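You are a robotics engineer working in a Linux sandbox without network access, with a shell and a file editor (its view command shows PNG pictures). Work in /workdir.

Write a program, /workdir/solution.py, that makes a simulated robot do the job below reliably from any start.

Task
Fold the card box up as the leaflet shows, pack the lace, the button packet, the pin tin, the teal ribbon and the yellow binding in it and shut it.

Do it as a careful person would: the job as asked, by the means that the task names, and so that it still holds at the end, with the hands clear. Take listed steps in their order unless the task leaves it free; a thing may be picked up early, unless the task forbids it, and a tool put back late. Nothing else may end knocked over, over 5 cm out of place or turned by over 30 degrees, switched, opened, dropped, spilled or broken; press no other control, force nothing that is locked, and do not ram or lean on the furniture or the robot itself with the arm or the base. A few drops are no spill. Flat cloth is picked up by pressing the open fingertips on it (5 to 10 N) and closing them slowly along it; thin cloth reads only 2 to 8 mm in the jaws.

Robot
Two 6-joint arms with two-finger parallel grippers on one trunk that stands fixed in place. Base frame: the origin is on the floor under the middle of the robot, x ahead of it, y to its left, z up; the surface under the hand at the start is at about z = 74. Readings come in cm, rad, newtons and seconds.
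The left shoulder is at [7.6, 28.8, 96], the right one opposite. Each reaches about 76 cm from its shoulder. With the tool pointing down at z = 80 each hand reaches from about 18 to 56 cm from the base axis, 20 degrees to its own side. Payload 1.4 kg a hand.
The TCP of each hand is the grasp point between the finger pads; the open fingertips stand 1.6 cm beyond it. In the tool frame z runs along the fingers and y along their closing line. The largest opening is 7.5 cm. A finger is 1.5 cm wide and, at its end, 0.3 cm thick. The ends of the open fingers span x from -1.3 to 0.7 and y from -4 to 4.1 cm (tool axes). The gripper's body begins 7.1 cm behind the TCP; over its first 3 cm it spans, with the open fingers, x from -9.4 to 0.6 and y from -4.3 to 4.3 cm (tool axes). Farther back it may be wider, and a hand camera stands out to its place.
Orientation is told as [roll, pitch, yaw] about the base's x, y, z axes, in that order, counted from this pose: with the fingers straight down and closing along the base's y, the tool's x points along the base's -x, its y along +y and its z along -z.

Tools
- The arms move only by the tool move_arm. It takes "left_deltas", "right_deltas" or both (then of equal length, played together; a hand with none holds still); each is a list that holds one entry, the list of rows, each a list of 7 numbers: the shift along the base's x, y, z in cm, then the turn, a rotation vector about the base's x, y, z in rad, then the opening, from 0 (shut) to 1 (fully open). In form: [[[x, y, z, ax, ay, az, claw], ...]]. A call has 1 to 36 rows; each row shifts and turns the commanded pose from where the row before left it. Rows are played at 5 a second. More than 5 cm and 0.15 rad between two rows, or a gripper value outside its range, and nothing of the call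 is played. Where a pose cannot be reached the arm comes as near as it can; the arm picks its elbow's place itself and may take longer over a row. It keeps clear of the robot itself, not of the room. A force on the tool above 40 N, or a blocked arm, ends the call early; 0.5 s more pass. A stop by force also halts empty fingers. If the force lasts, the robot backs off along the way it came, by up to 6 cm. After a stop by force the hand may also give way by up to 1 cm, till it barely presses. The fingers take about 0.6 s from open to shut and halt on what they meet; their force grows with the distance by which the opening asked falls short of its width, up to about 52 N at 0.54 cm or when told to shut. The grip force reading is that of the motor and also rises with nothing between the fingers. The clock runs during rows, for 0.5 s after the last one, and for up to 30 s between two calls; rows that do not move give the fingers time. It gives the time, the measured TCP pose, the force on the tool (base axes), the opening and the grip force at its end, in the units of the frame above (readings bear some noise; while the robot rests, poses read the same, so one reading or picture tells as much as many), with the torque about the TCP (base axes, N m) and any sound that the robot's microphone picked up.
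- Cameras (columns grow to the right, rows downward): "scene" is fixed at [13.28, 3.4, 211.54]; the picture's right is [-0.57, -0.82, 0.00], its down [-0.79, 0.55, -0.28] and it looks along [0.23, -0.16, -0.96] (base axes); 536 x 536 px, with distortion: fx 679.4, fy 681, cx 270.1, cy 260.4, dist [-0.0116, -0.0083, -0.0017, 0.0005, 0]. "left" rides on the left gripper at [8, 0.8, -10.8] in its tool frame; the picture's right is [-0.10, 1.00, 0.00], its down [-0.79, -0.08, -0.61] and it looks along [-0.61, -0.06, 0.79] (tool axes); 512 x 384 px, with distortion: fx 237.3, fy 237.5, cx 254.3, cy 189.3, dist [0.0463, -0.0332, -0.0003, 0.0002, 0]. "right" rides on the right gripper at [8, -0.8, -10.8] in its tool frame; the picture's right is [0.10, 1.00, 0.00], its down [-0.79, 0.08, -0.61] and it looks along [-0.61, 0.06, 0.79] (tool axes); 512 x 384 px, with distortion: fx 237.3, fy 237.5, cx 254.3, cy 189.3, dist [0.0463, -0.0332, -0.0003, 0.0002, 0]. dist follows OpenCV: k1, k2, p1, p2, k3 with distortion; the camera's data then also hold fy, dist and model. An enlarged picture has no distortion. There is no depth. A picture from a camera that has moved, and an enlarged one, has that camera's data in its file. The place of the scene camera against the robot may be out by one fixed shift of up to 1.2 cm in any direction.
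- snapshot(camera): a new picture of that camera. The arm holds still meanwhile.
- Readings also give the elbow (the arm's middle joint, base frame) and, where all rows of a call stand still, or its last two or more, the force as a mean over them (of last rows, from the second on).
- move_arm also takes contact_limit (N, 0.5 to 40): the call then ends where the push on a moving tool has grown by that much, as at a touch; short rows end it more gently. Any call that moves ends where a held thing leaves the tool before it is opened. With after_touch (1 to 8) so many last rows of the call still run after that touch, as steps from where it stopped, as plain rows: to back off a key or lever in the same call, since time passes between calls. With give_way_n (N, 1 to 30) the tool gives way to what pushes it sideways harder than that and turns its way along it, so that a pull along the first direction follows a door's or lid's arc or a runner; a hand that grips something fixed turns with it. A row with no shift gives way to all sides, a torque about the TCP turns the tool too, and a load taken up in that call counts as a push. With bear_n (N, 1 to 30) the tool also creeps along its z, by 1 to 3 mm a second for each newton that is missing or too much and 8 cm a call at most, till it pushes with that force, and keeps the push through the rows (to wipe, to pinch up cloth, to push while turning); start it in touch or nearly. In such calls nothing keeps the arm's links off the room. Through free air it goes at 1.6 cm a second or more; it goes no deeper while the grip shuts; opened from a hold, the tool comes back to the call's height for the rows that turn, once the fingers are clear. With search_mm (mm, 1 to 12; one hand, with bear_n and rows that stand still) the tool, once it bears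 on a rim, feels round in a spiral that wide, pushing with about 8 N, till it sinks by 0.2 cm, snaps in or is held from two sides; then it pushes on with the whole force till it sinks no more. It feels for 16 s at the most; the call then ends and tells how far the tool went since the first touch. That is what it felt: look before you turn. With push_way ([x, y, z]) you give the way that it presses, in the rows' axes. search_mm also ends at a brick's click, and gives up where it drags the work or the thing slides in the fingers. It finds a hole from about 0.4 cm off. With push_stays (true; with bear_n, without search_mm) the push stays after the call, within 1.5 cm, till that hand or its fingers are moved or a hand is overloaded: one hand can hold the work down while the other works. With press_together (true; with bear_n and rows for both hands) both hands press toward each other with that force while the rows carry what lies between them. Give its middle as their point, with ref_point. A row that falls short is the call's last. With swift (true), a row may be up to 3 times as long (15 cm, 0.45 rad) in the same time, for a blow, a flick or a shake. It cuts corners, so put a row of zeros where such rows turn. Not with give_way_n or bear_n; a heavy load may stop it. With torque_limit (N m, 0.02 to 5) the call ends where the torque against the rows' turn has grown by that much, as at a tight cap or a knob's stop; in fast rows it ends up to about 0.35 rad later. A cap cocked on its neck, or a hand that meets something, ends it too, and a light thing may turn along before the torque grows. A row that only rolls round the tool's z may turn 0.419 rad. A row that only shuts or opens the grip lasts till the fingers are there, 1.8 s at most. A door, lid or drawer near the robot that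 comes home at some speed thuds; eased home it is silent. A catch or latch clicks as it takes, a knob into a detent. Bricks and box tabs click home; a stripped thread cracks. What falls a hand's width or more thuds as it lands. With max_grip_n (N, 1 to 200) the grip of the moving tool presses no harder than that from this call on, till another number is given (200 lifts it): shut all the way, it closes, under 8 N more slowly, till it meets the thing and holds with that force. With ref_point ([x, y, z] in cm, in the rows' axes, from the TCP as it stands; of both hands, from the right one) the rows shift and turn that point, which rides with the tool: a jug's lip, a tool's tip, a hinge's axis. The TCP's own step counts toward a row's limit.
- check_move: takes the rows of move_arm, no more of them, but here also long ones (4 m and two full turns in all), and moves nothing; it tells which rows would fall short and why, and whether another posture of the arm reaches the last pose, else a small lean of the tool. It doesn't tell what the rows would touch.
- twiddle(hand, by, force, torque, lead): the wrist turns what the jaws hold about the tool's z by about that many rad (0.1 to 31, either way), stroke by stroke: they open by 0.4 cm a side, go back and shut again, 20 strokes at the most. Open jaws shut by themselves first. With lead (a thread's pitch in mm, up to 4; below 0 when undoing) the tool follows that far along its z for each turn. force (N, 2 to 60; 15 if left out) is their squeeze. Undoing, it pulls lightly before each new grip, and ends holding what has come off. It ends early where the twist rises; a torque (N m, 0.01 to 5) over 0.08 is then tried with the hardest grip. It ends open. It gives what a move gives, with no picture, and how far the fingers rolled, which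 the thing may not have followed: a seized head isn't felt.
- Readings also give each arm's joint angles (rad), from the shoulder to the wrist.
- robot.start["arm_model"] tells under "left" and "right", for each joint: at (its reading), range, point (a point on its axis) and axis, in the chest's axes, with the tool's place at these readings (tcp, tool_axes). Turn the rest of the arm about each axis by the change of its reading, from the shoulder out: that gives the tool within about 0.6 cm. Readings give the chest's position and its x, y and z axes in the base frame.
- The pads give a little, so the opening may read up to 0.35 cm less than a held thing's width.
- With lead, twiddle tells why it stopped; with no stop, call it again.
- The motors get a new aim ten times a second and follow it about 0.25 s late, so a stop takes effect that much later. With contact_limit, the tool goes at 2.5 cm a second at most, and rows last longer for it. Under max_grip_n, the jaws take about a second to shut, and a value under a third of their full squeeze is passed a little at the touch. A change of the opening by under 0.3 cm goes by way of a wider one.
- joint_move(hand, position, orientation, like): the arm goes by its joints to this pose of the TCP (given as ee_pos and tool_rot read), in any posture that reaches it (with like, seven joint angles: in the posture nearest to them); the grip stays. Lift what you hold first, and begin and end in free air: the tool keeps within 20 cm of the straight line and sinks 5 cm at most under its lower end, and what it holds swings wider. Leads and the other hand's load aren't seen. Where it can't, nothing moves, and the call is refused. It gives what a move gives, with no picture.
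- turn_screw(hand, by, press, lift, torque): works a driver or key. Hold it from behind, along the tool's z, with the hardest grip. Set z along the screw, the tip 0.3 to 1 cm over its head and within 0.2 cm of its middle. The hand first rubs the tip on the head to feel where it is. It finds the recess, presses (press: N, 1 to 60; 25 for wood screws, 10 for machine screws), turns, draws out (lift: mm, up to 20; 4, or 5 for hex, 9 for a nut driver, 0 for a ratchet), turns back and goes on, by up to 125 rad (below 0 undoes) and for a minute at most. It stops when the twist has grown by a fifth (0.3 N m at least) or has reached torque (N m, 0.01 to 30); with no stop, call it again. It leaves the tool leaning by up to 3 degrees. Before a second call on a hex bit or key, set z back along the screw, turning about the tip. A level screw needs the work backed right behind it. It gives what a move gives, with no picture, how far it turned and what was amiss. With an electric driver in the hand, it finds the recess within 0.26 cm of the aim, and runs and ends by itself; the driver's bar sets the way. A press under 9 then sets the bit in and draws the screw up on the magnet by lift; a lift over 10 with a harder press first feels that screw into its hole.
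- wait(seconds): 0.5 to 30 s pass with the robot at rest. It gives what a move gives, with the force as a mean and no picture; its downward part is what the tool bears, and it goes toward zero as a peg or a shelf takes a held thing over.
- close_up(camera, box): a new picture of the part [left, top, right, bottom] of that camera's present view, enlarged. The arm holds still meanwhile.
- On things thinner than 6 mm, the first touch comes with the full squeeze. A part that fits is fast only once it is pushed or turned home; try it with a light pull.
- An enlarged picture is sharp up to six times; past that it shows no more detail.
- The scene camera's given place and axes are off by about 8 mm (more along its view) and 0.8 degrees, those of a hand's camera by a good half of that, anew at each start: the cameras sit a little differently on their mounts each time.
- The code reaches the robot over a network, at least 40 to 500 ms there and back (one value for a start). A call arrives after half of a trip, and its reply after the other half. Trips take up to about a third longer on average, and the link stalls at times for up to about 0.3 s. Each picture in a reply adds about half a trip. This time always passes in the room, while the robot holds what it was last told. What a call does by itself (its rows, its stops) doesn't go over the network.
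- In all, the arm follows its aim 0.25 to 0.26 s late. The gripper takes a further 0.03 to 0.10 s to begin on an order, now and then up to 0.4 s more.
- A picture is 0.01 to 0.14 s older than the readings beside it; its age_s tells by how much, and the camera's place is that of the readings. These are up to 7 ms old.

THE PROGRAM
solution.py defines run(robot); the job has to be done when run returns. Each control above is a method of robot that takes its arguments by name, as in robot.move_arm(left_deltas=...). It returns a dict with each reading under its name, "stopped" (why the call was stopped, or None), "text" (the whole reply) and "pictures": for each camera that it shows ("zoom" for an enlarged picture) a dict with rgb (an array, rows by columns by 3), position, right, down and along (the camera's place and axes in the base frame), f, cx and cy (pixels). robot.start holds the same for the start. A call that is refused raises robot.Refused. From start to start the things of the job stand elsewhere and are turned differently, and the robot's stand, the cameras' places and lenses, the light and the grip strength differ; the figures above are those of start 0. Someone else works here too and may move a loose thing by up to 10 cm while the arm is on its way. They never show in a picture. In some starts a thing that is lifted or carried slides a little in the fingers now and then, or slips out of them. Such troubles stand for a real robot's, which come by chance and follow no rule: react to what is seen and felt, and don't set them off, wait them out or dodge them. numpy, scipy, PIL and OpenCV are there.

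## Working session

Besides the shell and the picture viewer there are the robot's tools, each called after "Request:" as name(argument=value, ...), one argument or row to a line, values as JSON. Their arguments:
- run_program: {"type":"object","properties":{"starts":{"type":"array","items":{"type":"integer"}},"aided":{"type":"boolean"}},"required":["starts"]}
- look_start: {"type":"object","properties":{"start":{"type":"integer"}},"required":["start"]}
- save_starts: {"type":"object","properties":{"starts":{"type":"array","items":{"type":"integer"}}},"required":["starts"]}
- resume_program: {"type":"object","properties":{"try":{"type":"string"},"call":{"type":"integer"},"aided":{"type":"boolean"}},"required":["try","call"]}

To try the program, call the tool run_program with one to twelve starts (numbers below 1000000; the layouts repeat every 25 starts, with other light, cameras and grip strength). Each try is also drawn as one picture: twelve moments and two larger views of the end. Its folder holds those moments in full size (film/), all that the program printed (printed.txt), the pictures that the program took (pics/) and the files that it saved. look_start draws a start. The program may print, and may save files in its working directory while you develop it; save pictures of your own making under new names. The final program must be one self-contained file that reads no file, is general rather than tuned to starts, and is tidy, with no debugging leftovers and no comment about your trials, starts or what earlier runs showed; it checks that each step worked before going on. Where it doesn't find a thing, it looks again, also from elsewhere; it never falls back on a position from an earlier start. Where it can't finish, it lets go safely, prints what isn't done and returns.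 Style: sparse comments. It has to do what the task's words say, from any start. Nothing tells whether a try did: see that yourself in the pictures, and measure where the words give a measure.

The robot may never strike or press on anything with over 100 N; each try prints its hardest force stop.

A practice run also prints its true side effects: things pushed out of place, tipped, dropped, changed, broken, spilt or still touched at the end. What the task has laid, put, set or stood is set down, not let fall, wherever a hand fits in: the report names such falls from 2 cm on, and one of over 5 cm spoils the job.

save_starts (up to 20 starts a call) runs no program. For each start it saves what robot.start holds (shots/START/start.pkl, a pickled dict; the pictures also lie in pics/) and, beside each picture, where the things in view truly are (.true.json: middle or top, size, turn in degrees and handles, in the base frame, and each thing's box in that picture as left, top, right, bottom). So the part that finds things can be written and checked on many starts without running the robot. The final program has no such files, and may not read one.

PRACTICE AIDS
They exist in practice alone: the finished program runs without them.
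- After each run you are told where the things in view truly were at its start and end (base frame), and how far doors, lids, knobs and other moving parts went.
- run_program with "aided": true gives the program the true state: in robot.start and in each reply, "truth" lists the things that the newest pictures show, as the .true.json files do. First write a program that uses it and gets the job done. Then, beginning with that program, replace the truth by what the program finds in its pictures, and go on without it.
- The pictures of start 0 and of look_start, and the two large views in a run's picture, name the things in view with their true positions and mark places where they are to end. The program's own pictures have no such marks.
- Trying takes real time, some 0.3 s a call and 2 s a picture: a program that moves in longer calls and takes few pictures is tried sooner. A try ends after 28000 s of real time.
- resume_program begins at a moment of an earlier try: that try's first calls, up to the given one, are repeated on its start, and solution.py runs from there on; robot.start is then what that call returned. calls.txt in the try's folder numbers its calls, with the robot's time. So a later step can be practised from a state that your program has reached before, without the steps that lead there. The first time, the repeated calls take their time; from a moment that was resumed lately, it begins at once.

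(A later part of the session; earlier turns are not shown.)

```bash
cd /workdir && ls && ls src dev && wc -l src/*.py && cat src/a_arm.py
```

```text
__pycache__
dev
pics
runs
shots
solution.py
src
start0
dev:
cal1.py
coll.py
coll2.py
coll3.py
dry.py
e1.py
e2.py
e3.py
e4.py
e5.py
e6.py
e7.py
e8.py
e9.py
f1.py
f2.py
g1.py
g2.py
g3.py
g4.py
g5.py
g6.py
g7.py
geo.py
h1.py
h2.py
ik.py
last.sh
leaf.py
logs.sh
mk.sh
off.py
pinch.py
r1.py
rect.py
see0.py
servo.py
sheet.py
stiff.py
top.py
x_core.py
x_dev.py

src:
a_arm.py
b_box.py
d_fold.py
z_dev.py
  343 src/a_arm.py
   79 src/b_box.py
  350 src/d_fold.py
   73 src/z_dev.py
  845 total
import itertools

import cv2
import numpy as np
from scipy.spatial.transform import Rotation

X, Y, Z = np.eye(3)
DOWN = np.diag([-1.0, 1.0, -1.0])
OPEN = 7.5
JOINT_STIFFNESS = np.array([8000.0, 8000, 8000, 1000, 1000, 1000])  # N cm per rad
rad, deg, norm = np.radians, np.degrees, np.linalg.norm


class Trouble(Exception):
    pass


def vec(*a):
    return np.array(a, float)


def unit(v):
    return np.asarray(v, float) / norm(v)


def sin(a):
    return np.sin(rad(a))


def cos(a):
    return np.cos(rad(a))


def wrap(a, period=360):
    return (a + period / 2) % period - period / 2


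def rot(v):
    return cv2.Rodrigues(np.asarray(v, float))[0]


def turn(axis, angle):
    return rot(np.asarray(axis, float) * rad(angle))


def rotvec(R):
    return Rotation.from_matrix(R).as_rotvec()


def heading(a):
    return vec(cos(a), sin(a), 0)


def bearing(v):
    return deg(np.arctan2(v[1], v[0]))


def attitude(camera, toward=0.0, lean=0.0):
    """Fingers down, the camera on the side `camera`, the wrist then leaned over to the side `toward`."""
    return turn(np.cross(Z, heading(toward)), lean) @ turn(Z, camera - 180) @ DOWN


class Pose:
    """TCP place, tool axes and the opening in cm."""

    def __init__(self, p, R, w=0.0):
        self.p, self.R, self.w = np.asarray(p, float), R, w

    @classmethod
    def placing(cls, point, at, R, w=0.0):
        return cls(at - R @ point, R, w)

    def at(self, point):
        return self.p + np.asarray(point, float) @ self.R.T

    def shifted(self, d):
        return Pose(self.p + d, self.R, self.w)

    def opened(self, w):
        return Pose(self.p, self.R, w)

    def toward(self, other, t):
        return Pose(self.p + t * (other.p - self.p), rot(t * rotvec(other.R @ self.R.T)) @ self.R,
                    self.w + t * (other.w - self.w))


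def finger_points(w, depths=(0.0, 1.5, 3.0)):
    """Corners of both fingers' cross sections at these distances from their ends, in the tool frame."""
    return np.array([(x, s * (w / 2 + y), 1.6 - d) for d in depths for s in (-1, 1)
                     for x in (0.6, -0.5 - d) for y in (0, 0.3 + 0.34 * d)])


def finger_section(R, height, w=0.0):
    """The fingers' level cross section this high above their ends, as offsets from the TCP."""
    low, high = finger_points(w, [0]) @ R.T, finger_points(w, [1]) @ R.T
    return low + (high - low) * ((1.6 * R[2, 2] + height - low[:, 2]) / (high - low)[:, 2])[:, None]


def hand_bulk(pose):
    """Spheres round the hand: centres and radii."""
    y = pose.w / 2
    half = [(0, y, 0.5, 1), (-1.6, y, -3.1, 1.2), (-3.9, y, -3.7, 1), (-5, 2.4, -10.1, 1.7), (-8.3, 2.4, -7.3, 1.7), (-1.1, 2.6, -7.9, 1.7)]
    balls = np.array(half + [(x, -y, z, r) for x, y, z, r in half] +
                     [(-4.6, 0, -8, 3), (-8, 0, -10.2, 1.6), (-4.8, 0, -15, 2.7), (0.4, 0, -11.6, 1.6), (4, 0, -12, 1), (8.1, 0, -11.9, 1.8)])
    return pose.at(balls[:, :3]), balls[:, 3]


class Arm:
    def __init__(self, name, start):
        self.name, self.sign = name, 1.0 if name == 'right' else -1.0
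        model, chest = start['arm_model'][name], np.array(start['chest position'])
        self.live = [0, 1, 3, 4, 5, 6]
        self.home, self.limits = np.array(model['at'])[self.live], np.array(model['range'])[self.live]
        self.points = np.array(model['point'])[self.live] + chest
        self.axes = np.array([unit(model['axis'][i]) for i in self.live])
        self.tcp = np.array(model['tcp']) + chest
        self.tool = Rotation.from_matrix(np.array(model['tool_axes']).T).as_matrix()
        tcp, _, pts, _ = self.forward(np.zeros(6))
        self.foot = vec(*pts[0, :2], pts[1, 2])
        self.offset, self.upper = pts[1, 0] - pts[0, 0], pts[2, 2] - pts[1, 2]
        fore = pts[3] - pts[2]
        self.fore, self.crank = norm(fore[::2]), np.arctan2(-fore[0], fore[2])
        self.wrist = pts[4, 2] - pts[3, 2]
        self.hand = vec(tcp[0] - pts[5, 0], 0, abs(tcp[1] - pts[0, 1]))
        self.error = np.zeros(6)  # true joint angles less their readings
        self.holding = False
        self.read(start)
        self.sent = self.reading

    def read(self, reply):
        R = Rotation.from_euler('xyz', reply[self.name + '_tool_rot']).as_matrix() @ DOWN
        self.reading = Pose(reply[self.name + '_ee_pos'], R, reply[self.name + '_gripper_width'])
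        self.q = self.inverse(self.reading)[0]
        self.width = self.reading.w

    def forward(self, q):
        R, t, pts, axes = np.eye(3), np.zeros(3), [], []
        for p, a, d in zip(self.points, self.axes, q - self.home):
            pts.append(R @ p + t)
            axes.append(R @ a)
            S = rot(a * d)
            t, R = t + R @ (p - S @ p), R @ S
        return R @ self.tcp + t, R @ self.tool, np.array(pts), np.array(axes)

    def inverse(self, pose):
        """Joint angles for a pose, and how far (about cm) it is from the arm's limits."""
        z = pose.R[:, 2]
        w = pose.p - pose.R @ self.hand - self.foot
        azimuth = np.arctan2(w[1], w[0])
        out = vec(np.cos(azimuth), np.sin(azimuth), 0)
        pitch = np.arctan2(z @ out, z[2]) % (2 * np.pi)
        r, up = w @ out - self.offset - self.wrist * np.sin(pitch), w[2] - self.wrist * np.cos(pitch)
        d, a, b = np.hypot(r, up), self.upper, self.fore
        bend = np.arccos(np.clip((d * d - a * a - b * b) / (2 * a * b), -1, 1))
        q2, q3 = np.arctan2(r, up) - np.arctan2(b * np.sin(bend), a + b * np.cos(bend)), bend + self.crank
        x0 = np.cos(pitch) * out - np.sin(pitch) * Z
        swing = np.arccos(np.clip(self.sign * (z[1] * out[0] - z[0] * out[1]), -1, 1))
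        roll = self.sign * np.arctan2(-x0 @ pose.R[:, 1], x0 @ pose.R[:, 0])
        q = vec(self.sign * azimuth, q2, q3, pitch - q2 - q3, swing, roll)
        return q, min(a + b - d, 20 * np.minimum(q - self.limits[:, 0], self.limits[:, 1] - q).min())

    def slack(self, pose):
        """How far (about cm) the pose is from the arm's limits and from the robot's body."""
        centres, radii = hand_bulk(pose)
        plate = norm(np.maximum(0, centres[:, ::2] - (15, 85)), axis=1)
        shoulder = np.hypot(norm(centres[:, :2] - self.foot[:2], axis=1) - 7.5, np.maximum(0, centres[:, 2] - 103))
        return min(self.inverse(pose)[1], 1 + (np.minimum(plate, shoulder) - radii).min())

    def posed(self, q, w):
        return Pose(*self.forward(q)[:2], w)

    @property
    def pose(self):
        return self.posed(self.q + self.error, self.width)

    def give(self, pose, force, point):
        """How far the soft joints yield while this point of the tool exerts the force."""
        _, _, pts, axes = self.forward(self.inverse(pose)[0])
        return np.cross(axes, pose.at(point) - pts) @ force / JOINT_STIFFNESS

    def lag(self):
        return self.inverse(self.sent)[0] - self.q

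    def felt(self, point):
        """The force that this point of the tool exerts, judged by the joints' lag."""
        p, R, pts, axes = self.forward(self.q)
        root = np.sqrt(JOINT_STIFFNESS)
        return np.linalg.lstsq(np.cross(axes, p + R @ point - pts) / root[:, None], self.lag() * root, rcond=None)[0]

    def order(self, pose, give=0.0):
        """The command that brings the hand to the pose; one too far ahead would count as a blocked arm."""
        q = self.inverse(pose)[0] - self.error
        if np.any(give):
            here, ahead = self.posed(q, 0), self.posed(q + give, 0)
            q = q + give / max(1, np.abs(give).max() / 0.3, norm(ahead.p - here.p) / 10.3,
                               norm(rotvec(ahead.R @ here.R.T)) / 0.37)
        return self.posed(q, pose.w)

    def step_to(self, order):
        row = [*(order.p - self.sent.p), *rotvec(order.R @ self.sent.R.T), np.clip(order.w / OPEN, 0, 1)]
        self.sent = order
        return [float(a) for a in row]

    def pushing(self, pose, point, force):
        """The order that makes this point of the tool exert the force at the pose."""
        return self.order(pose, self.give(pose, force, point))

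    def bulk(self, pose):
        """Spheres round the hand, wrist and forearm."""
        _, _, pts, axes = self.forward(self.inverse(pose)[0])
        centres, radii = hand_bulk(pose)
        out = axes[4] * np.sign(axes[4] @ (pts[4] - pts[3]))
        wrist = [pts[4] + 2.8 * out, pts[4], 0.7 * (pts[4] - 4 * out) + 0.3 * pts[3]]
        return np.vstack([centres, wrist, np.linspace(pts[3], pts[2], 5)]), np.r_[radii, 3.6, 2.7, 3.7, 5.2, 3.9, 3.5, 4.2, 6]

    def sweep(self, steps):
        """The bulk at each step (pose, point, force), both where the hand is and where it is told to be."""
        bulks = [self.bulk(p) for pose, point, force in steps for p in (pose, self.pushing(pose, point, force))]
        return np.vstack([b[0] for b in bulks]), np.concatenate([b[1] for b in bulks])


def gap(a, b):
    return (norm(a[0][:, None] - b[0], axis=2) - a[1][:, None] - b[1]).min()


class Rig:
    def __init__(self, robot):
        self.robot, self.reply, self.safe = robot, robot.start, 83.0
        self.left, self.right = self.arms = Arm('left', robot.start), Arm('right', robot.start)

    def other(self, arm):
        return self.left if arm is self.right else self.right

    def note(self, reply):
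        if 'left_ee_pos' in reply:
            self.reply = reply
            for arm in self.arms:
                arm.read(reply)
        return reply

    def play(self, paths, step=2.0, swing=0.12, hold=0, snap=False, **options):
        """Plays straight lines through each arm's orders; False if the robot stopped or fell short."""
        rows, last = [], [arm.sent for arm in paths]
        for goals in zip(*paths.values()):
            n = max(1, *(int(np.ceil(max(norm(b.p - a.p) / step, norm(rotvec(b.R @ a.R.T)) / swing))) for a, b in zip(last, goals)))
            rows += [[a.toward(b, (k + 1) / n) for a, b in zip(last, goals)] for k in range(n)]
            last = goals
        if snap:
            rows = [[pose.opened(end.w) for pose, end in zip(row, last)] for row in rows]
        rows += [last] * hold
        for i in range(0, len(rows), 36):
            deltas = {arm.name + '_deltas': [[arm.step_to(row[k]) for row in rows[i:i + 36]]] for k, arm in enumerate(paths)}
            reply = self.note(self.robot.move_arm(**deltas, **options))
            if reply['stopped'] or 'as far as' in reply['text']:
                for arm in self.arms if reply['stopped'] else paths:
                    arm.sent = arm.reading.opened(arm.sent.w)
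                return False
        return True

    def send(self, arm, orders, **options):
        return self.play({arm: orders}, **options)

    def go(self, arm, *poses, **options):
        return self.send(arm, [arm.order(p) for p in poses], **options)

    def route(self, arm, goal, height, margin=1.5):
        """Poses that lead to the goal at the height or above and round the other arm, or None."""
        def above(pose):
            return pose.shifted(Z * max(0, height - pose.at(finger_points(pose.w))[:, 2].min()))

        def leg(a, b):
            return [above(arm.posed(q, goal.w)) for q in np.linspace(a, b, int(np.abs(b - a).max() / 0.15) + 2)[1:]]
        other = self.other(arm)
        taken = other.bulk(other.pose), other.bulk(other.sent)
        here = arm.pose.opened(arm.sent.w)

        def room(pose):
            bulk = arm.bulk(pose)
            return min(gap(bulk, taken[0]), gap(bulk, taken[1]), arm.slack(pose) + 1)
        need = min(margin, room(here) - 0.2, room(goal) - 0.2)
        qa, qb = arm.inverse(above(here))[0], arm.inverse(above(goal))[0]
        random = np.random.default_rng(0)
        for spread in np.linspace(0, 1, 120):
            via = qa + (qb - qa) * (0.5 + random.choice((-0.5, 0.5), 6) * (spread > 0) * random.random(6) ** 0.5)
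            via += spread * random.normal((-0.2, 0, 0, 0, 0, 0), (0.3, 0.3, 0.3, 0.3, 0.2, 0.5))
            way = leg(qa, via) + leg(via, qb)
            if all(room(pose) > need for pose in way[:-1]):
                return [above(here), *way, goal]

    def travel(self, arm, goal, height):
        for attempt in range(3):
            way = self.route(arm, goal, height, 1.5 + attempt)
            if way is None and not self.other(arm).holding:
                self.park(self.other(arm), False)
                way = self.route(arm, goal, height)
            if way and self.go(arm, *way, step=4.5, swing=0.14, snap=True):
                return
        raise Trouble('the %s hand cannot get where it is needed' % arm.name)

    def park(self, arm, insist=True):
        goal = Pose(vec(27, -30 * arm.sign, 92), attitude(180 + 10 * arm.sign), arm.sent.w)
        if insist:
            self.travel(arm, goal, self.safe)
        elif way := self.route(arm, goal, self.safe):
            self.go(arm, *way, step=3.5, swing=0.14)

    def settle(self, arm, pose, rounds=2):
        """Takes up the joints' friction, so that the hand truly stands at the pose."""
        for _ in range(rounds):
            if norm(arm.pose.p - pose.p) < 0.15:
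                break
            self.send(arm, [arm.order(pose, 0.8 * arm.lag())])

    def touch(self, arm, pose, point, depth=1.8):
        """Lowers the hand until it bears lightly on what lies under the point; gives the pose there."""
        self.go(arm, pose.shifted(0.5 * Z), step=1.0)
        for down in np.arange(0.3, depth, 0.45):
            before = arm.pose.at(point)[2]
            self.go(arm, pose.shifted(-down * Z), step=0.4)
            if before - arm.pose.at(point)[2] < 0.15:
                break
        return arm.pose.opened(pose.w)

    def bear(self, arm, pose, point, force, **options):
        return self.send(arm, [arm.pushing(pose, point, force)], step=0.8, swing=0.05, **options)

    def let_up(self, arm, by=3.0):
        here, arm.holding = arm.pose.opened(arm.sent.w), False
        self.go(arm, here.shifted(0.5 * Z), here.shifted(by * Z), step=2.0, swing=0.08)

    def follow(self, arm, steps, gain=0.5):
        """Leads the hand through (pose, point, expected force), making up for what it falls behind.
        False if it is stopped, or overshoots because nothing resists."""
        extra = np.zeros(6)
        for pose, point, force in steps:
            give = arm.give(pose, force, point)
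            if not self.send(arm, [arm.order(pose, give + extra)], step=1.0, swing=0.06):
                return False
            trace(arm, point)
            if (arm.pose.at(point) - pose.at(point)) @ force > 2.0 * norm(force):
                return False
            extra += gain * (arm.lag() - give - extra)
        return True
```

```bash
cd /workdir && cat src/b_box.py src/d_fold.py
```

```text
THICK = 0.3


def mirrored(half):
    return half + [(-u, v) for u, v in half[::-1]]


def blank():
    """name: parent, a point on the crease, the way out from it, outline; (u, v) in cm from the base's middle."""
    panels = {
        'base': (None, (0, 0), (1, 0), mirrored([(9.15, -8.15), (9.15, 8.15)])),
        'front': ('base', (0, -8.15), (0, -1), mirrored([(9.2, -12.96), (9.2, -8.15)])),
        'top': ('front', (0, -12.96), (0, -1), mirrored([(8.8, -13.63), (8.8, -12.96)])),
        'inner': ('top', (0, -13.63), (0, -1), mirrored([(3.3, -18.15), (3.55, -18.45), (6.55, -18.45),
                                                         (6.8, -18.15), (8.6, -18.15), (8.8, -13.63)])),
        'back': ('base', (0, 8.15), (0, 1), mirrored([(9.15, 8.15), (9.15, 12.96)])),
        'lid': ('back', (0, 12.96), (0, 1), mirrored([(8.7, 12.96), (8.7, 28.25)])),
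        'flap': ('lid', (0, 28.25), (0, 1), mirrored([(8.1, 28.25), (7.05, 32.2)])),
    }
    for name, s in (('near', -1), ('far', 1)):
        def side(points):
            return [(s * u, v) for u, v in points[::s]]
        wall = name + ' wall'
        panels[wall] = ('base', (9.15 * s, 0), (s, 0), side([(9.15, -7.85), (13.95, -7.85), (13.95, 7.85), (9.15, 7.85)]))
        panels[name + ' front ear'] = (wall, (9.35 * s, -7.83), (0, -1), side(
            [(9.35, -13.75), (12.75, -13.75), (13.75, -11.75), (13.75, -7.83), (9.35, -7.83)]))
        panels[name + ' back ear'] = (wall, (9.35 * s, 7.83), (0, 1), side(
            [(9.35, 7.83), (13.75, 7.83), (13.75, 11.3), (12.75, 13.3), (9.35, 13.3)]))
        panels[name + ' wing'] = ('lid', (8.7 * s, 20.6), (s, 0), side(
            [(8.7, 13.6), (9.4, 13.7), (10.2, 14.2), (11.2, 15.3), (12.0, 16.6), (12.65, 18.0), (12.65, 26.0), (8.7, 27.5)]))
    return panels


PANELS = blank()


class Box:
    def __init__(self, origin, yaw):
        self.origin, self.yaw = np.asarray(origin, float), yaw
        self.angle = dict.fromkeys(PANELS, 0.0)

    @property
    def R(self):
        return turn(Z, self.yaw)

    def at(self, u, v, z=0.0):
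        return self.origin + self.R @ (u, v, z)

    def local(self, p):
        return (p - self.origin) @ self.R

    def frame(self, name, angles=None):
        """R, t that take the flat blank's (u, v, height over the card's middle) to where this panel is."""
        parent, hinge, out, _ = PANELS[name]
        if parent is None:
            return self.R, self.origin + Z * THICK / 2
        R, t = self.frame(parent, angles)
        S = turn(np.cross((*out, 0), Z), (angles or {}).get(name, self.angle[name]))
        hinge = vec(*hinge, 0)
        return R @ S, t + R @ (hinge - S @ hinge)

    def crease(self, name):
        """A point on the panel's crease, the way the unfolded panel points, and the way it first moves."""
        parent, hinge, out, _ = PANELS[name]
        R, t = self.frame(parent)
        return R @ (*hinge, 0) + t, R @ (*out, 0), R @ Z

    def clearance(self, points, skip=()):
        """How far these points stay from the panels that stand up."""
        least = 9.0
        for name, (_, _, _, outline) in PANELS.items():
            R, t = self.frame(name)
            outline = np.c_[outline, np.zeros(len(outline))]
            if name not in skip and (outline @ R[2] + t[2]).max() > self.origin[2] + 1:
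                p = (points - t) @ R
                least = min(least, norm(p - np.clip(p, outline.min(0), outline.max(0)), axis=1).min())
        return least


HOLD_FORCE = 24.0
LIFT_GAP, LIFT_ROLL = 3.5, -12.0


def lowest(R, y=0.0):
    """The corner of a fingertip that comes lowest."""
    return vec(0.55 * np.clip(-R[2, 0] / 0.1, -1, 1), y, 1.6)


def hand_points(pose):
    return pose.at(finger_points(pose.w, np.arange(0, 8, 0.7)))


class Crease:
    """A crease that lies on the table, seen along it: x runs inward from it, z up. The edge to be lifted lies
    `reach` outside it, or, where that is negative, on the other side."""

    def __init__(self, box, name, along, camera, lean, reach, lead=15):
        point, out, _ = box.crease(name)
        self.out, self.reach = out * np.sign(reach), abs(reach)
        self.axis = np.cross(self.out, Z)
        self.point, self.camera, self.lean, self.lead = point + along * self.axis, camera, lean, lead

    def at(self, x, z):
        return self.point - x * self.out + z * Z

    def axes(self, roll):
        """Fingers closing across the crease; a positive roll lifts the outer one."""
        side = bearing(self.camera * self.axis) - self.camera * np.clip(self.lean / 2, -6, 6)
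        return turn(self.axis, roll) @ attitude(side, side, self.lean)

    def tip(self, outer, w):
        R = self.axes(0)
        return lowest(R, outer * np.sign(R[:, 1] @ self.out) * w / 2)

    def pose(self, outer, x, z, roll, w):
        return Pose.placing(self.tip(outer, w), self.at(x, z), self.axes(roll), w)

    def force(self, a, push, moment):
        """A push along the panel at the angle a, and what it takes to give this moment."""
        return (moment / self.reach * (Z * cos(a) - self.out * sin(a))) - push * (self.out * cos(a) + Z * sin(a))

    def on_edge(self, a, push=0.0, moment=0.0, under=0.0):
        """The outer pad pressed on the edge of the panel at the angle a: pose, fingertip and force."""
        pose = self.pose(1, -self.reach * cos(a), self.reach * sin(a) - 0.15 - under, LIFT_ROLL + 0.7 * max(0, a - 8), OPEN)
        return pose, self.tip(1, OPEN), self.force(a, push, moment)

    def arc(self, a, under=0.0):
        """The outer finger behind the panel at the angle a."""
        r = self.reach - np.interp(a, [25, 45, 75, 110, 140], [0, 0.4, 1.3, 1.4, 0.9])
        r -= max(0, self.reach - 5) * np.interp(a, [0, 60], [0, 0.22])
        x, z = -r * cos(a) - 0.15 * sin(a), max(-0.15 - under, r * sin(a) - np.interp(a, [25, 45, 75], [0.7 + under, 0.7, 0]))
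        w = np.interp(a, [20, 60], [OPEN, LIFT_GAP])
        moment = np.interp(a, [0, 12, 30, 60, 135], [0, 19, 17, 18, 22]) * self.reach / (self.reach - 0.5)
        return (self.pose(1, x, z, np.interp(a, [50, 110], [-self.lead, 0]), w), self.tip(1, w),
                self.force(a, np.interp(a, [25, 60], [22 / self.reach, 0]), moment))

    def pressed(self, a, force):
        pose, tip, _ = self.arc(a)
        return pose, tip, force * (Z * cos(a + 10) - self.out * sin(a + 10))


class Folder:
    def __init__(self, rig, box):
        self.rig, self.box = rig, box

    def pins(self, spots, force=HOLD_FORCE):
        """Ways for an arm to pin the card down with its shut fingers: merit and step."""
        def ways(arm):
            for spot in spots:
                home = bearing(arm.foot - spot)
                for camera, (toward, lean) in itertools.product((-70, -35, 0, 35, 70), [(0, 0), *itertools.product((-90, -45, 0, 45), (14, 28))]):
                    R = attitude(home + arm.sign * camera, home - arm.sign * toward, lean)
                    pose = Pose.placing(lowest(R), spot, R)
                    if arm.slack(pose) > 1 and self.box.clearance(hand_points(pose)) > 1:
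                        yield -lean / 15 - abs(camera) / 100, (pose, lowest(R), -force * Z)
        return ways

    def grips(self, wall, places, roll=0.0):
        """Ways for an arm to take a standing wall between its fingers: merit and step."""
        def ways(arm):
            for v, camera, lean in itertools.product(places, (-1, 1), (-24, -12, 0, 12, 24)):
                c = Crease(self.box, wall, 0, camera, lean, 4.8)
                c.point = c.point + self.box.R @ (0, v, 0)
                pose = c.pose(0, 2.4 * sin(roll), 2.4 * cos(roll), roll, 3.5)
                if arm.slack(pose) > 1:
                    yield -abs(lean) / 25, (pose, 0 * Z, 0 * Z)
        return ways

    def pair(self, works, helps, line=None):
        """The best of the works (merit, arm, key steps, plan), with one of the ways for the other hand to help."""
        best, holds, rated = None, {}, []
        for merit, arm, steps, plan in works:
            slack = min(arm.slack(step[0]) for step in steps)
            if slack > 0.8:
                rated.append((merit + min(4, slack) / 2, arm, steps, plan))
        for merit, arm, steps, plan in sorted(rated, key=lambda w: -w[0])[:30]:
            holder = self.rig.other(arm)
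            if holder not in holds:
                holds[holder] = [(m + min(holder.slack(step[0]), 4) / 2, step[0], holder.sweep([step])) for m, step in helps(holder)]
            swept = arm.sweep(steps)
            for m, pose, bulk in holds[holder]:
                room = gap(swept, bulk)
                off = 0 if line is None else abs((pose.p - steps[0][0].p) @ line)
                total = merit + m + min(room, 4) - off * off / 6
                if room > 1 and (best is None or total > best[0]):
                    best = total, arm, plan, pose, room
        if best is None:
            raise Trouble('the hands cannot both reach the box')
        log('pair', best[1].name, [x for x in best[2] if not isinstance(x, Arm)] if isinstance(best[2], tuple) else '', 'hold', self.box.local(best[3].p), best[3].R[:, 2], 'room %.1f merit %.1f' % (best[4], best[0]))
        return best[1:4]

    def take(self, arm, grip):
        self.rig.travel(arm, grip.shifted(4 * Z), self.box.origin[2] + 7)
        self.rig.go(arm, grip, step=2)
        self.rig.settle(arm, grip, 1)
        self.rig.send(arm, [arm.sent.opened(0)], hold=1, max_grip_n=15)
        trace(arm, 0 * Z, 'took')
        arm.holding = True

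    def release(self, arm):
        self.rig.send(arm, [arm.order(arm.pose.opened(4))], snap=True, hold=1)
        self.rig.let_up(arm, 5)

    def pin(self, arm, pose, force=HOLD_FORCE, brace=0.0):
        point = lowest(pose.R)
        self.rig.travel(arm, pose.shifted(2 * Z), self.box.origin[2] + 8)
        pose = self.rig.touch(arm, pose, point)
        self.rig.send(arm, [arm.pushing(pose, point, -force * Z + k * brace) for k in (0, 1)], step=0.8, swing=0.05)
        trace(arm, point, 'pin')
        arm.holding = True

    def plan_fold(self, name, reach, lead, places, spots, keys):
        works = []
        for arm, along, camera, lean in itertools.product(self.rig.arms, places, (-1, 1), (-20, -10, 10, 20, 30)):
            c = Crease(self.box, name, along, camera, lean, reach, lead)
            works.append((-abs(lean - 8) / 12, arm, keys(c), (along, camera, lean, reach, lead)))
        return self.pair(works, self.pins(spots), c.axis)

    def slide(self, goal):
        """Presses a fingertip of each hand on the flat blank and slides it to where the goal lies."""
        rig, box = self.rig, self.box
        n = int(max(norm(goal.origin - box.origin) / 2, abs(goal.yaw - box.yaw) / 5)) + 2
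        way = [Box(box.origin + t * (goal.origin - box.origin), box.yaw + t * (goal.yaw - box.yaw)) for t in np.linspace(0, 1, n)]
        paths = {}
        for arm, v in ((rig.left, 21), (rig.right, -6)):
            ways = []
            for u, lean in itertools.product((-6, -3, 0, 3, 6), (0, 12, 24)):
                home = bearing(arm.foot - box.at(u, v))
                R = attitude(home, home, lean)
                poses = [Pose.placing(lowest(R), b.at(u, v, THICK), turn(Z, b.yaw - box.yaw) @ R) for b in way]
                inside = min(poses[0].p[0], poses[-1].p[0]) - self.table_edge
                ways.append((min(4, inside - 2, arm.slack(poses[0]), arm.slack(poses[-1])) - lean / 20 - abs(u) / 10, poses))
            paths[arm] = max(ways, key=lambda w: w[0])[1]
        for arm, poses in paths.items():
            rig.travel(arm, poses[0].shifted(2 * Z), box.origin[2] + 6)
            level = rig.touch(arm, poses[0], lowest(poses[0].R)).p - poses[0].p
            paths[arm] = [pose.shifted(level) for pose in poses]
        pull = {arm: 3.5 * (poses[-1].p - poses[0].p) / max(2, norm(poses[-1].p - poses[0].p)) for arm, poses in paths.items()}
        rig.play({arm: [arm.pushing(poses[0], lowest(poses[0].R), -6 * Z)] +
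                  [arm.pushing(pose, lowest(pose.R), pull[arm] - 6 * Z) for pose in poses] for arm, poses in paths.items()}, step=1.0, swing=0.06)
        for arm, poses in paths.items():
            log('slid', arm.pose.p - poses[-1].p)
        rig.play({arm: [arm.pushing(arm.pose, lowest(arm.pose.R), -4 * Z), arm.order(arm.pose.shifted(0.5 * Z)), arm.order(arm.pose.shifted(4 * Z))]
                  for arm in paths}, step=1.0, swing=0.06)

    def find_level(self, arm, c, pose, tip, height):
        """Brings the finger down on the table beside the panel, and sets the crease's height by it."""
        start = pose.shifted(1.3 * c.out)
        self.rig.travel(arm, start.shifted(2 * Z), self.box.origin[2] + height)
        c.point = c.point + Z * (self.rig.touch(arm, start, tip).at(tip)[2] - start.at(tip)[2] + 0.08)
        trace(arm, tip, 'touch')

    def lever(self, arm, c, moment, to, under=0.0, push=8.0):
        """Presses the outer pad on the edge and takes it up till the crease gives; False if the edge slips off."""
        rig, (edge, tip, _) = self.rig, c.on_edge(0, under=under)
        if under:
            rig.travel(arm, edge.shifted(1.3 * c.out + 3 * Z), self.box.origin[2] + 3)
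            rig.go(arm, edge.shifted(1.3 * c.out), step=1.0)
        else:
            self.find_level(arm, c, edge, tip, 3)
            edge = c.on_edge(0)[0]
        forces = ((0, 0), (push, 0)) if under else ((0, 4), (push, 4), (push + 1, 3), (push + 1, 2), (push, 1.2))
        rig.send(arm, [arm.pushing(edge, tip, -f * c.out - down * Z) for f, down in forces], step=0.8, swing=0.05, hold=1)
        trace(arm, tip, 'slide')
        found = (arm.pose.at(tip) - edge.at(tip)) @ c.out
        held = abs(found) < 2.2
        if held:
            c.point = c.point + found * c.out
        for angles in np.linspace(0, to, 12).reshape(4, 3):
            if held:
                rig.send(arm, [arm.pushing(*c.on_edge(a, push, moment * min(1, a / 15), under)) for a in angles], step=1.0, swing=0.06)
                trace(arm, tip, 'up')
                held = norm(arm.pose.at(tip) - c.on_edge(angles[-1], under=under)[0].at(tip)) < 2.5
        if held:
            rig.send(arm, [arm.pushing(*c.on_edge(*step, under)) for step in ((0.6 * to, push, moment / 2), (5, 5, 0), (4, -2, 0))], step=1.5, swing=0.08)
            trace(arm, tip, 'down')
        rig.let_up(arm, 2)
        return held

    def bend(self, arm, c, rest, to, under=0.0, press=0.0):
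        """Gets the outer pad under the panel's edge, pushes it over to the angle, and lets it back gently."""
        rig, (first, tip, _) = self.rig, c.arc(0, under)
        if under:
            rig.travel(arm, first.shifted(1.3 * c.out + 3 * Z), self.box.origin[2] + 3)
            rig.go(arm, first.shifted(1.3 * c.out), step=1.0)
        else:
            self.find_level(arm, c, first, tip, 3)
        rig.send(arm, [arm.pushing(c.arc(0, under)[0], tip, -f * c.out - (0 if under else 2) * Z) for f in (1, 5)], step=0.8, swing=0.05)
        trace(arm, tip, 'slide')
        angles = [a for a in (10, 17, 25, 35, 45, 60, 75, 90, 105, 120) if rest < a < to - 3] + [to] * 2
        if not rig.follow(arm, [c.arc(a, under) for a in angles]):
            rig.let_up(arm, 2)
            return False
        if press:
            off = arm.pose.p - c.arc(to)[0].p
            for f in np.linspace(8, press, 4):
                pose, tip, force = c.pressed(135 + 1.3 * (f - 6), f)
                rig.bear(arm, pose.shifted(off), tip, force)
                trace(arm, tip, 'press')
        rig.go(arm, *[c.arc(a)[0] for a in np.linspace(to - 5, 0.7 * to - 30, 5)], step=1.2)
        rig.let_up(arm, 4)
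        return True

    def set_up(self, arm, pose, hold, force=HOLD_FORCE, brace=0.0):
        """Brings the working hand over its place and pins the card with the other."""
        self.rig.travel(arm, pose.shifted(6 * Z), self.box.origin[2] + 8)
        self.pin(self.rig.other(arm), hold, force, brace)

    def loosen_far_wall(self, under):
        box = self.box
        arm, plan, hold = self.plan_fold('far wall', -23.1, 0, (-4, 0, 4), [box.at(10.8, v, THICK) for v in (-4, 0, 4)],
                                         lambda c: [c.on_edge(0, -2), c.on_edge(0, 8), c.on_edge(32, 8, 40)])
        c = Crease(box, 'far wall', *plan)
        self.set_up(arm, c.on_edge(0)[0], hold, brace=4 * c.out)
        held = self.lever(arm, c, 40, 32, under)
        self.rig.let_up(self.rig.other(arm), 7)
        return held

    def fold_side(self, name, under=0.0, to=135, press=20):
        box, s = self.box, -1 if name.startswith('near') else 1
        spots = [box.at(s * u, v, THICK) for u in (-6, -3, 0, 3) for v in (-5, 0, 5)]
        spots = [p for p in spots if p[0] > self.table_edge + 2]
        arm, plan, hold = self.plan_fold(name, 4.8, 14, (-5, 0, 5), spots, lambda c: [
            (c.arc(0)[0].shifted(1.3 * c.out), Z, 0 * Z), *(c.arc(a) for a in (10, 50, 90, to)), c.pressed(155, press)])
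        c = Crease(box, name, *plan)
        self.set_up(arm, c.arc(0)[0], hold, brace=3 * c.out)
        done = self.bend(arm, c, 5, to, under, press)
        self.rig.let_up(self.rig.other(arm), 7)
        return done

    def loosen(self, name, spots, walls, to=32, roll=0):
        """Pins a flat panel and tips the rest up by a standing wall, so that the panel's edge stays off the table."""
        rig, box = self.rig, self.box
        hinge, out, _ = box.crease(name)
        hinge, out = vec(*hinge[:2], box.origin[2]), heading(bearing(out))

        def tipped(pose, a):
            S = turn(np.cross(Z, out), a)
            return Pose.placing(Z, hinge + S @ (pose.at(Z) - hinge), pose.R), Z, S @ Z * 2.5 * (a > 0)
        works = [(merit, arm, [tipped(grip, a) for a in (0, to / 2, to)], grip) for arm, wall in itertools.product(rig.arms, walls)
                 for merit, (grip, _, _) in self.grips(wall, (-5, 0, 5), roll)(arm) if (hinge - grip.p) @ out > 11]
        arm, grip, hold = self.pair(works, self.pins([box.at(u, v, THICK) for u, v in spots], 20))
        self.set_up(arm, grip, hold, 20)
        self.take(arm, grip)
        grip = arm.pose
        rig.send(arm, [arm.pushing(*tipped(grip, a)) for a in np.linspace(0, to, 6)], step=2, swing=0.08)
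        trace(arm, 0 * Z, 'tipped')
        rig.go(arm, *[tipped(grip, a)[0] for a in np.linspace(to, 1, 5)], step=2, swing=0.08)
        self.release(arm)
        rig.let_up(rig.other(arm), 7)

    def ear_pose(self, name, a, arm, skew, lean, stretch):
        """A finger's straight edge, low behind the ear at the angle a, and how far its upper part stands before its end.
        Pushed high up, the ear would lean the wall in and dig into the card below."""
        hinge, out, normal = self.box.crease(name)
        normal = heading(bearing(normal))
        n, home, w = normal * cos(a) - out * sin(a), bearing(arm.foot - hinge), 5.0 * (skew != 0)
        middle = wrap(bearing(normal - out) + skew - home)
        R = attitude(home + np.clip(middle + wrap(bearing(n) - bearing(normal - out)), -108, 108), bearing(-n), lean)
        R = turn(np.cross(Z, heading(home)), stretch * np.interp(abs(a - 25), [12, 45], [0, 1])) @ R
        side = -np.sign(skew)
        pusher = finger_points(1, [0])[:, 1] * side >= 0
        end, rise = R @ (0, side * w / 2, 1.6), np.interp(a, [45, 80], [0, 1.4])
        low, high = (finger_points(w, [0]) @ R.T)[pusher] - end, finger_section(R, 3.4 - rise, w)[pusher] - end
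        touching = np.vstack([low, high])
        weights = np.exp(touching @ n / 0.15)
        at = hinge - normal * np.interp(a, [60, 135], [0, 1.2]) + 3.8 * (out * cos(a) + normal * sin(a)) - n * THICK / 2 - weights @ touching / weights.sum()
        rise = max(rise, -0.3 - (finger_points(w, [0]) @ R.T - end)[:, 2].min())
        return Pose(vec(*at[:2], self.box.origin[2] + 1.2 + rise) - end, R, w), (high @ n).max() - (low @ n).max()

    def ear_works(self, name, arms, angles):
        works, starting = [], angles[0] < 20
        for plan in itertools.product(arms, (0, -75, 75) if starting else (0,), (0, 5, 12), (0, 15)):
            poses, overhangs = zip(*[self.ear_pose(name, a, *plan) for a in angles])
            if not starting or (max(overhangs[1:3]) < 0.1 and all(self.box.clearance(hand_points(p), [name]) > 0.35 for p in poses[1:])):
                works.append((-plan[2] / 20 - max(overhangs[1:]) - 5 * starting * max(-0.2, *overhangs[1:3]), plan[0], [(p, Z, 0 * Z) for p in poses], plan))
        return works

    def push_ear(self, name, arm, plan, start, to):
        poses = [self.ear_pose(name, a, *plan)[0] for a in np.linspace(start, to, 10)]
        self.rig.travel(arm, poses[0], self.box.origin[2] + 6.5)
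        self.rig.go(arm, *poses, step=1.8)
        self.rig.settle(arm, poses[-1], 1)
        trace(arm, vec(0, 0, 1.6), 'ear')
        back = [self.ear_pose(name, a, *plan)[0] for a in np.linspace(to, 0.5 * to, 4)]
        self.rig.go(arm, *back, back[-1].shifted(4 * Z), step=2.0)

    def fold_ear(self, name, to=158):
        rig, box = self.rig, self.box
        start, behind = box.angle[name] - 20, 1 if 'front' in name else -1
        pins = self.pins([box.at(u, behind * v, THICK) for u in (-4, 0, 4) for v in (4, 6)], 15)
        if start < 20:
            arm, plan, hold = self.pair(self.ear_works(name, rig.arms, (start, 13, 35, 70, 100)), pins)
            self.set_up(arm, self.ear_pose(name, start, *plan)[0], hold, 15)
            self.push_ear(name, arm, plan, start, 100)
            rig.let_up(rig.other(arm), 7)
            start = 25
        arm, plan, hold = self.pair(self.ear_works(name, rig.arms, (start, 70, 110, to)), pins)
        self.set_up(arm, self.ear_pose(name, start, *plan)[0], hold, 15)
        self.push_ear(name, arm, plan, start, to)
        rig.let_up(rig.other(arm), 7)

    def stand_wall(self, arm, name, v):
        """Pushes a side wall upright from outside; the stiffness of its crease keeps it there."""
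        best = []
        for camera, lean in itertools.product((-1, 1), (-12, 0, 12, 24)):
            c = Crease(self.box, name, 0, camera, lean, 4.8)
            c.point = c.point + self.box.R @ (0, v, 0)
            poses = [c.pose(1, x, z, -5, 3.5) for x, z in ((-2.8, 7), (-2.8, 3.4), (0.1, 3.4))]
            room = min(gap(arm.bulk(p), self.rig.other(arm).bulk(self.rig.other(arm).pose)) for p in poses)
            best.append((min(room, 3, *map(arm.slack, poses)) - abs(lean) / 30, poses, c))
        merit, poses, c = max(best, key=lambda b: b[0])
        log('stand', name, merit)
        self.rig.travel(arm, poses[1], self.box.origin[2] + 6.5)
        self.rig.send(arm, [arm.pushing(poses[2], c.tip(1, 3.5), -3 * c.out)], step=1.0)
        trace(arm, c.tip(1, 3.5), 'stand')
        self.rig.go(arm, poses[2].shifted(1.0 * c.out), poses[0].shifted(-1.5 * c.out), step=2.0)

    def roll_steps(self, c):
        """The inner finger takes the inner wall over the top and down; the outer one comes down behind the front wall."""
        steps = []
        for x, z, w, roll, fx, fz in ((-7.6, 4.2, 6, -8, 0, 0), (-5.0, 6.0, 6, -8, 1.5, 1), (-2.4, 7.4, 6, -8, 2.5, 0.5), (0, 7.9, 6, -8, 3, 0),
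                                      (1.6, 8.0, 6, -8, 5, -1.5), (3.0, 7.4, 6, -8, 4.5, -4), (4.0, 6.2, 6, -8, 2.5, -6),
                                      (4.4, 4.8, 6, -8, 0, -7), (3.9, 3.5, 4.4, -5, 0, -7), (3.0, 2.4, 3.2, -2, 2, -6),
                                      (1.9, 1.9, 2.0, 0, 4, -4), (1.0, 1.8, 0.9, 0, 5, -3)):
            steps.append((c.pose(-1, x, z, roll, w), c.tip(-1, w), fz * Z - fx * c.out))
        return steps
```

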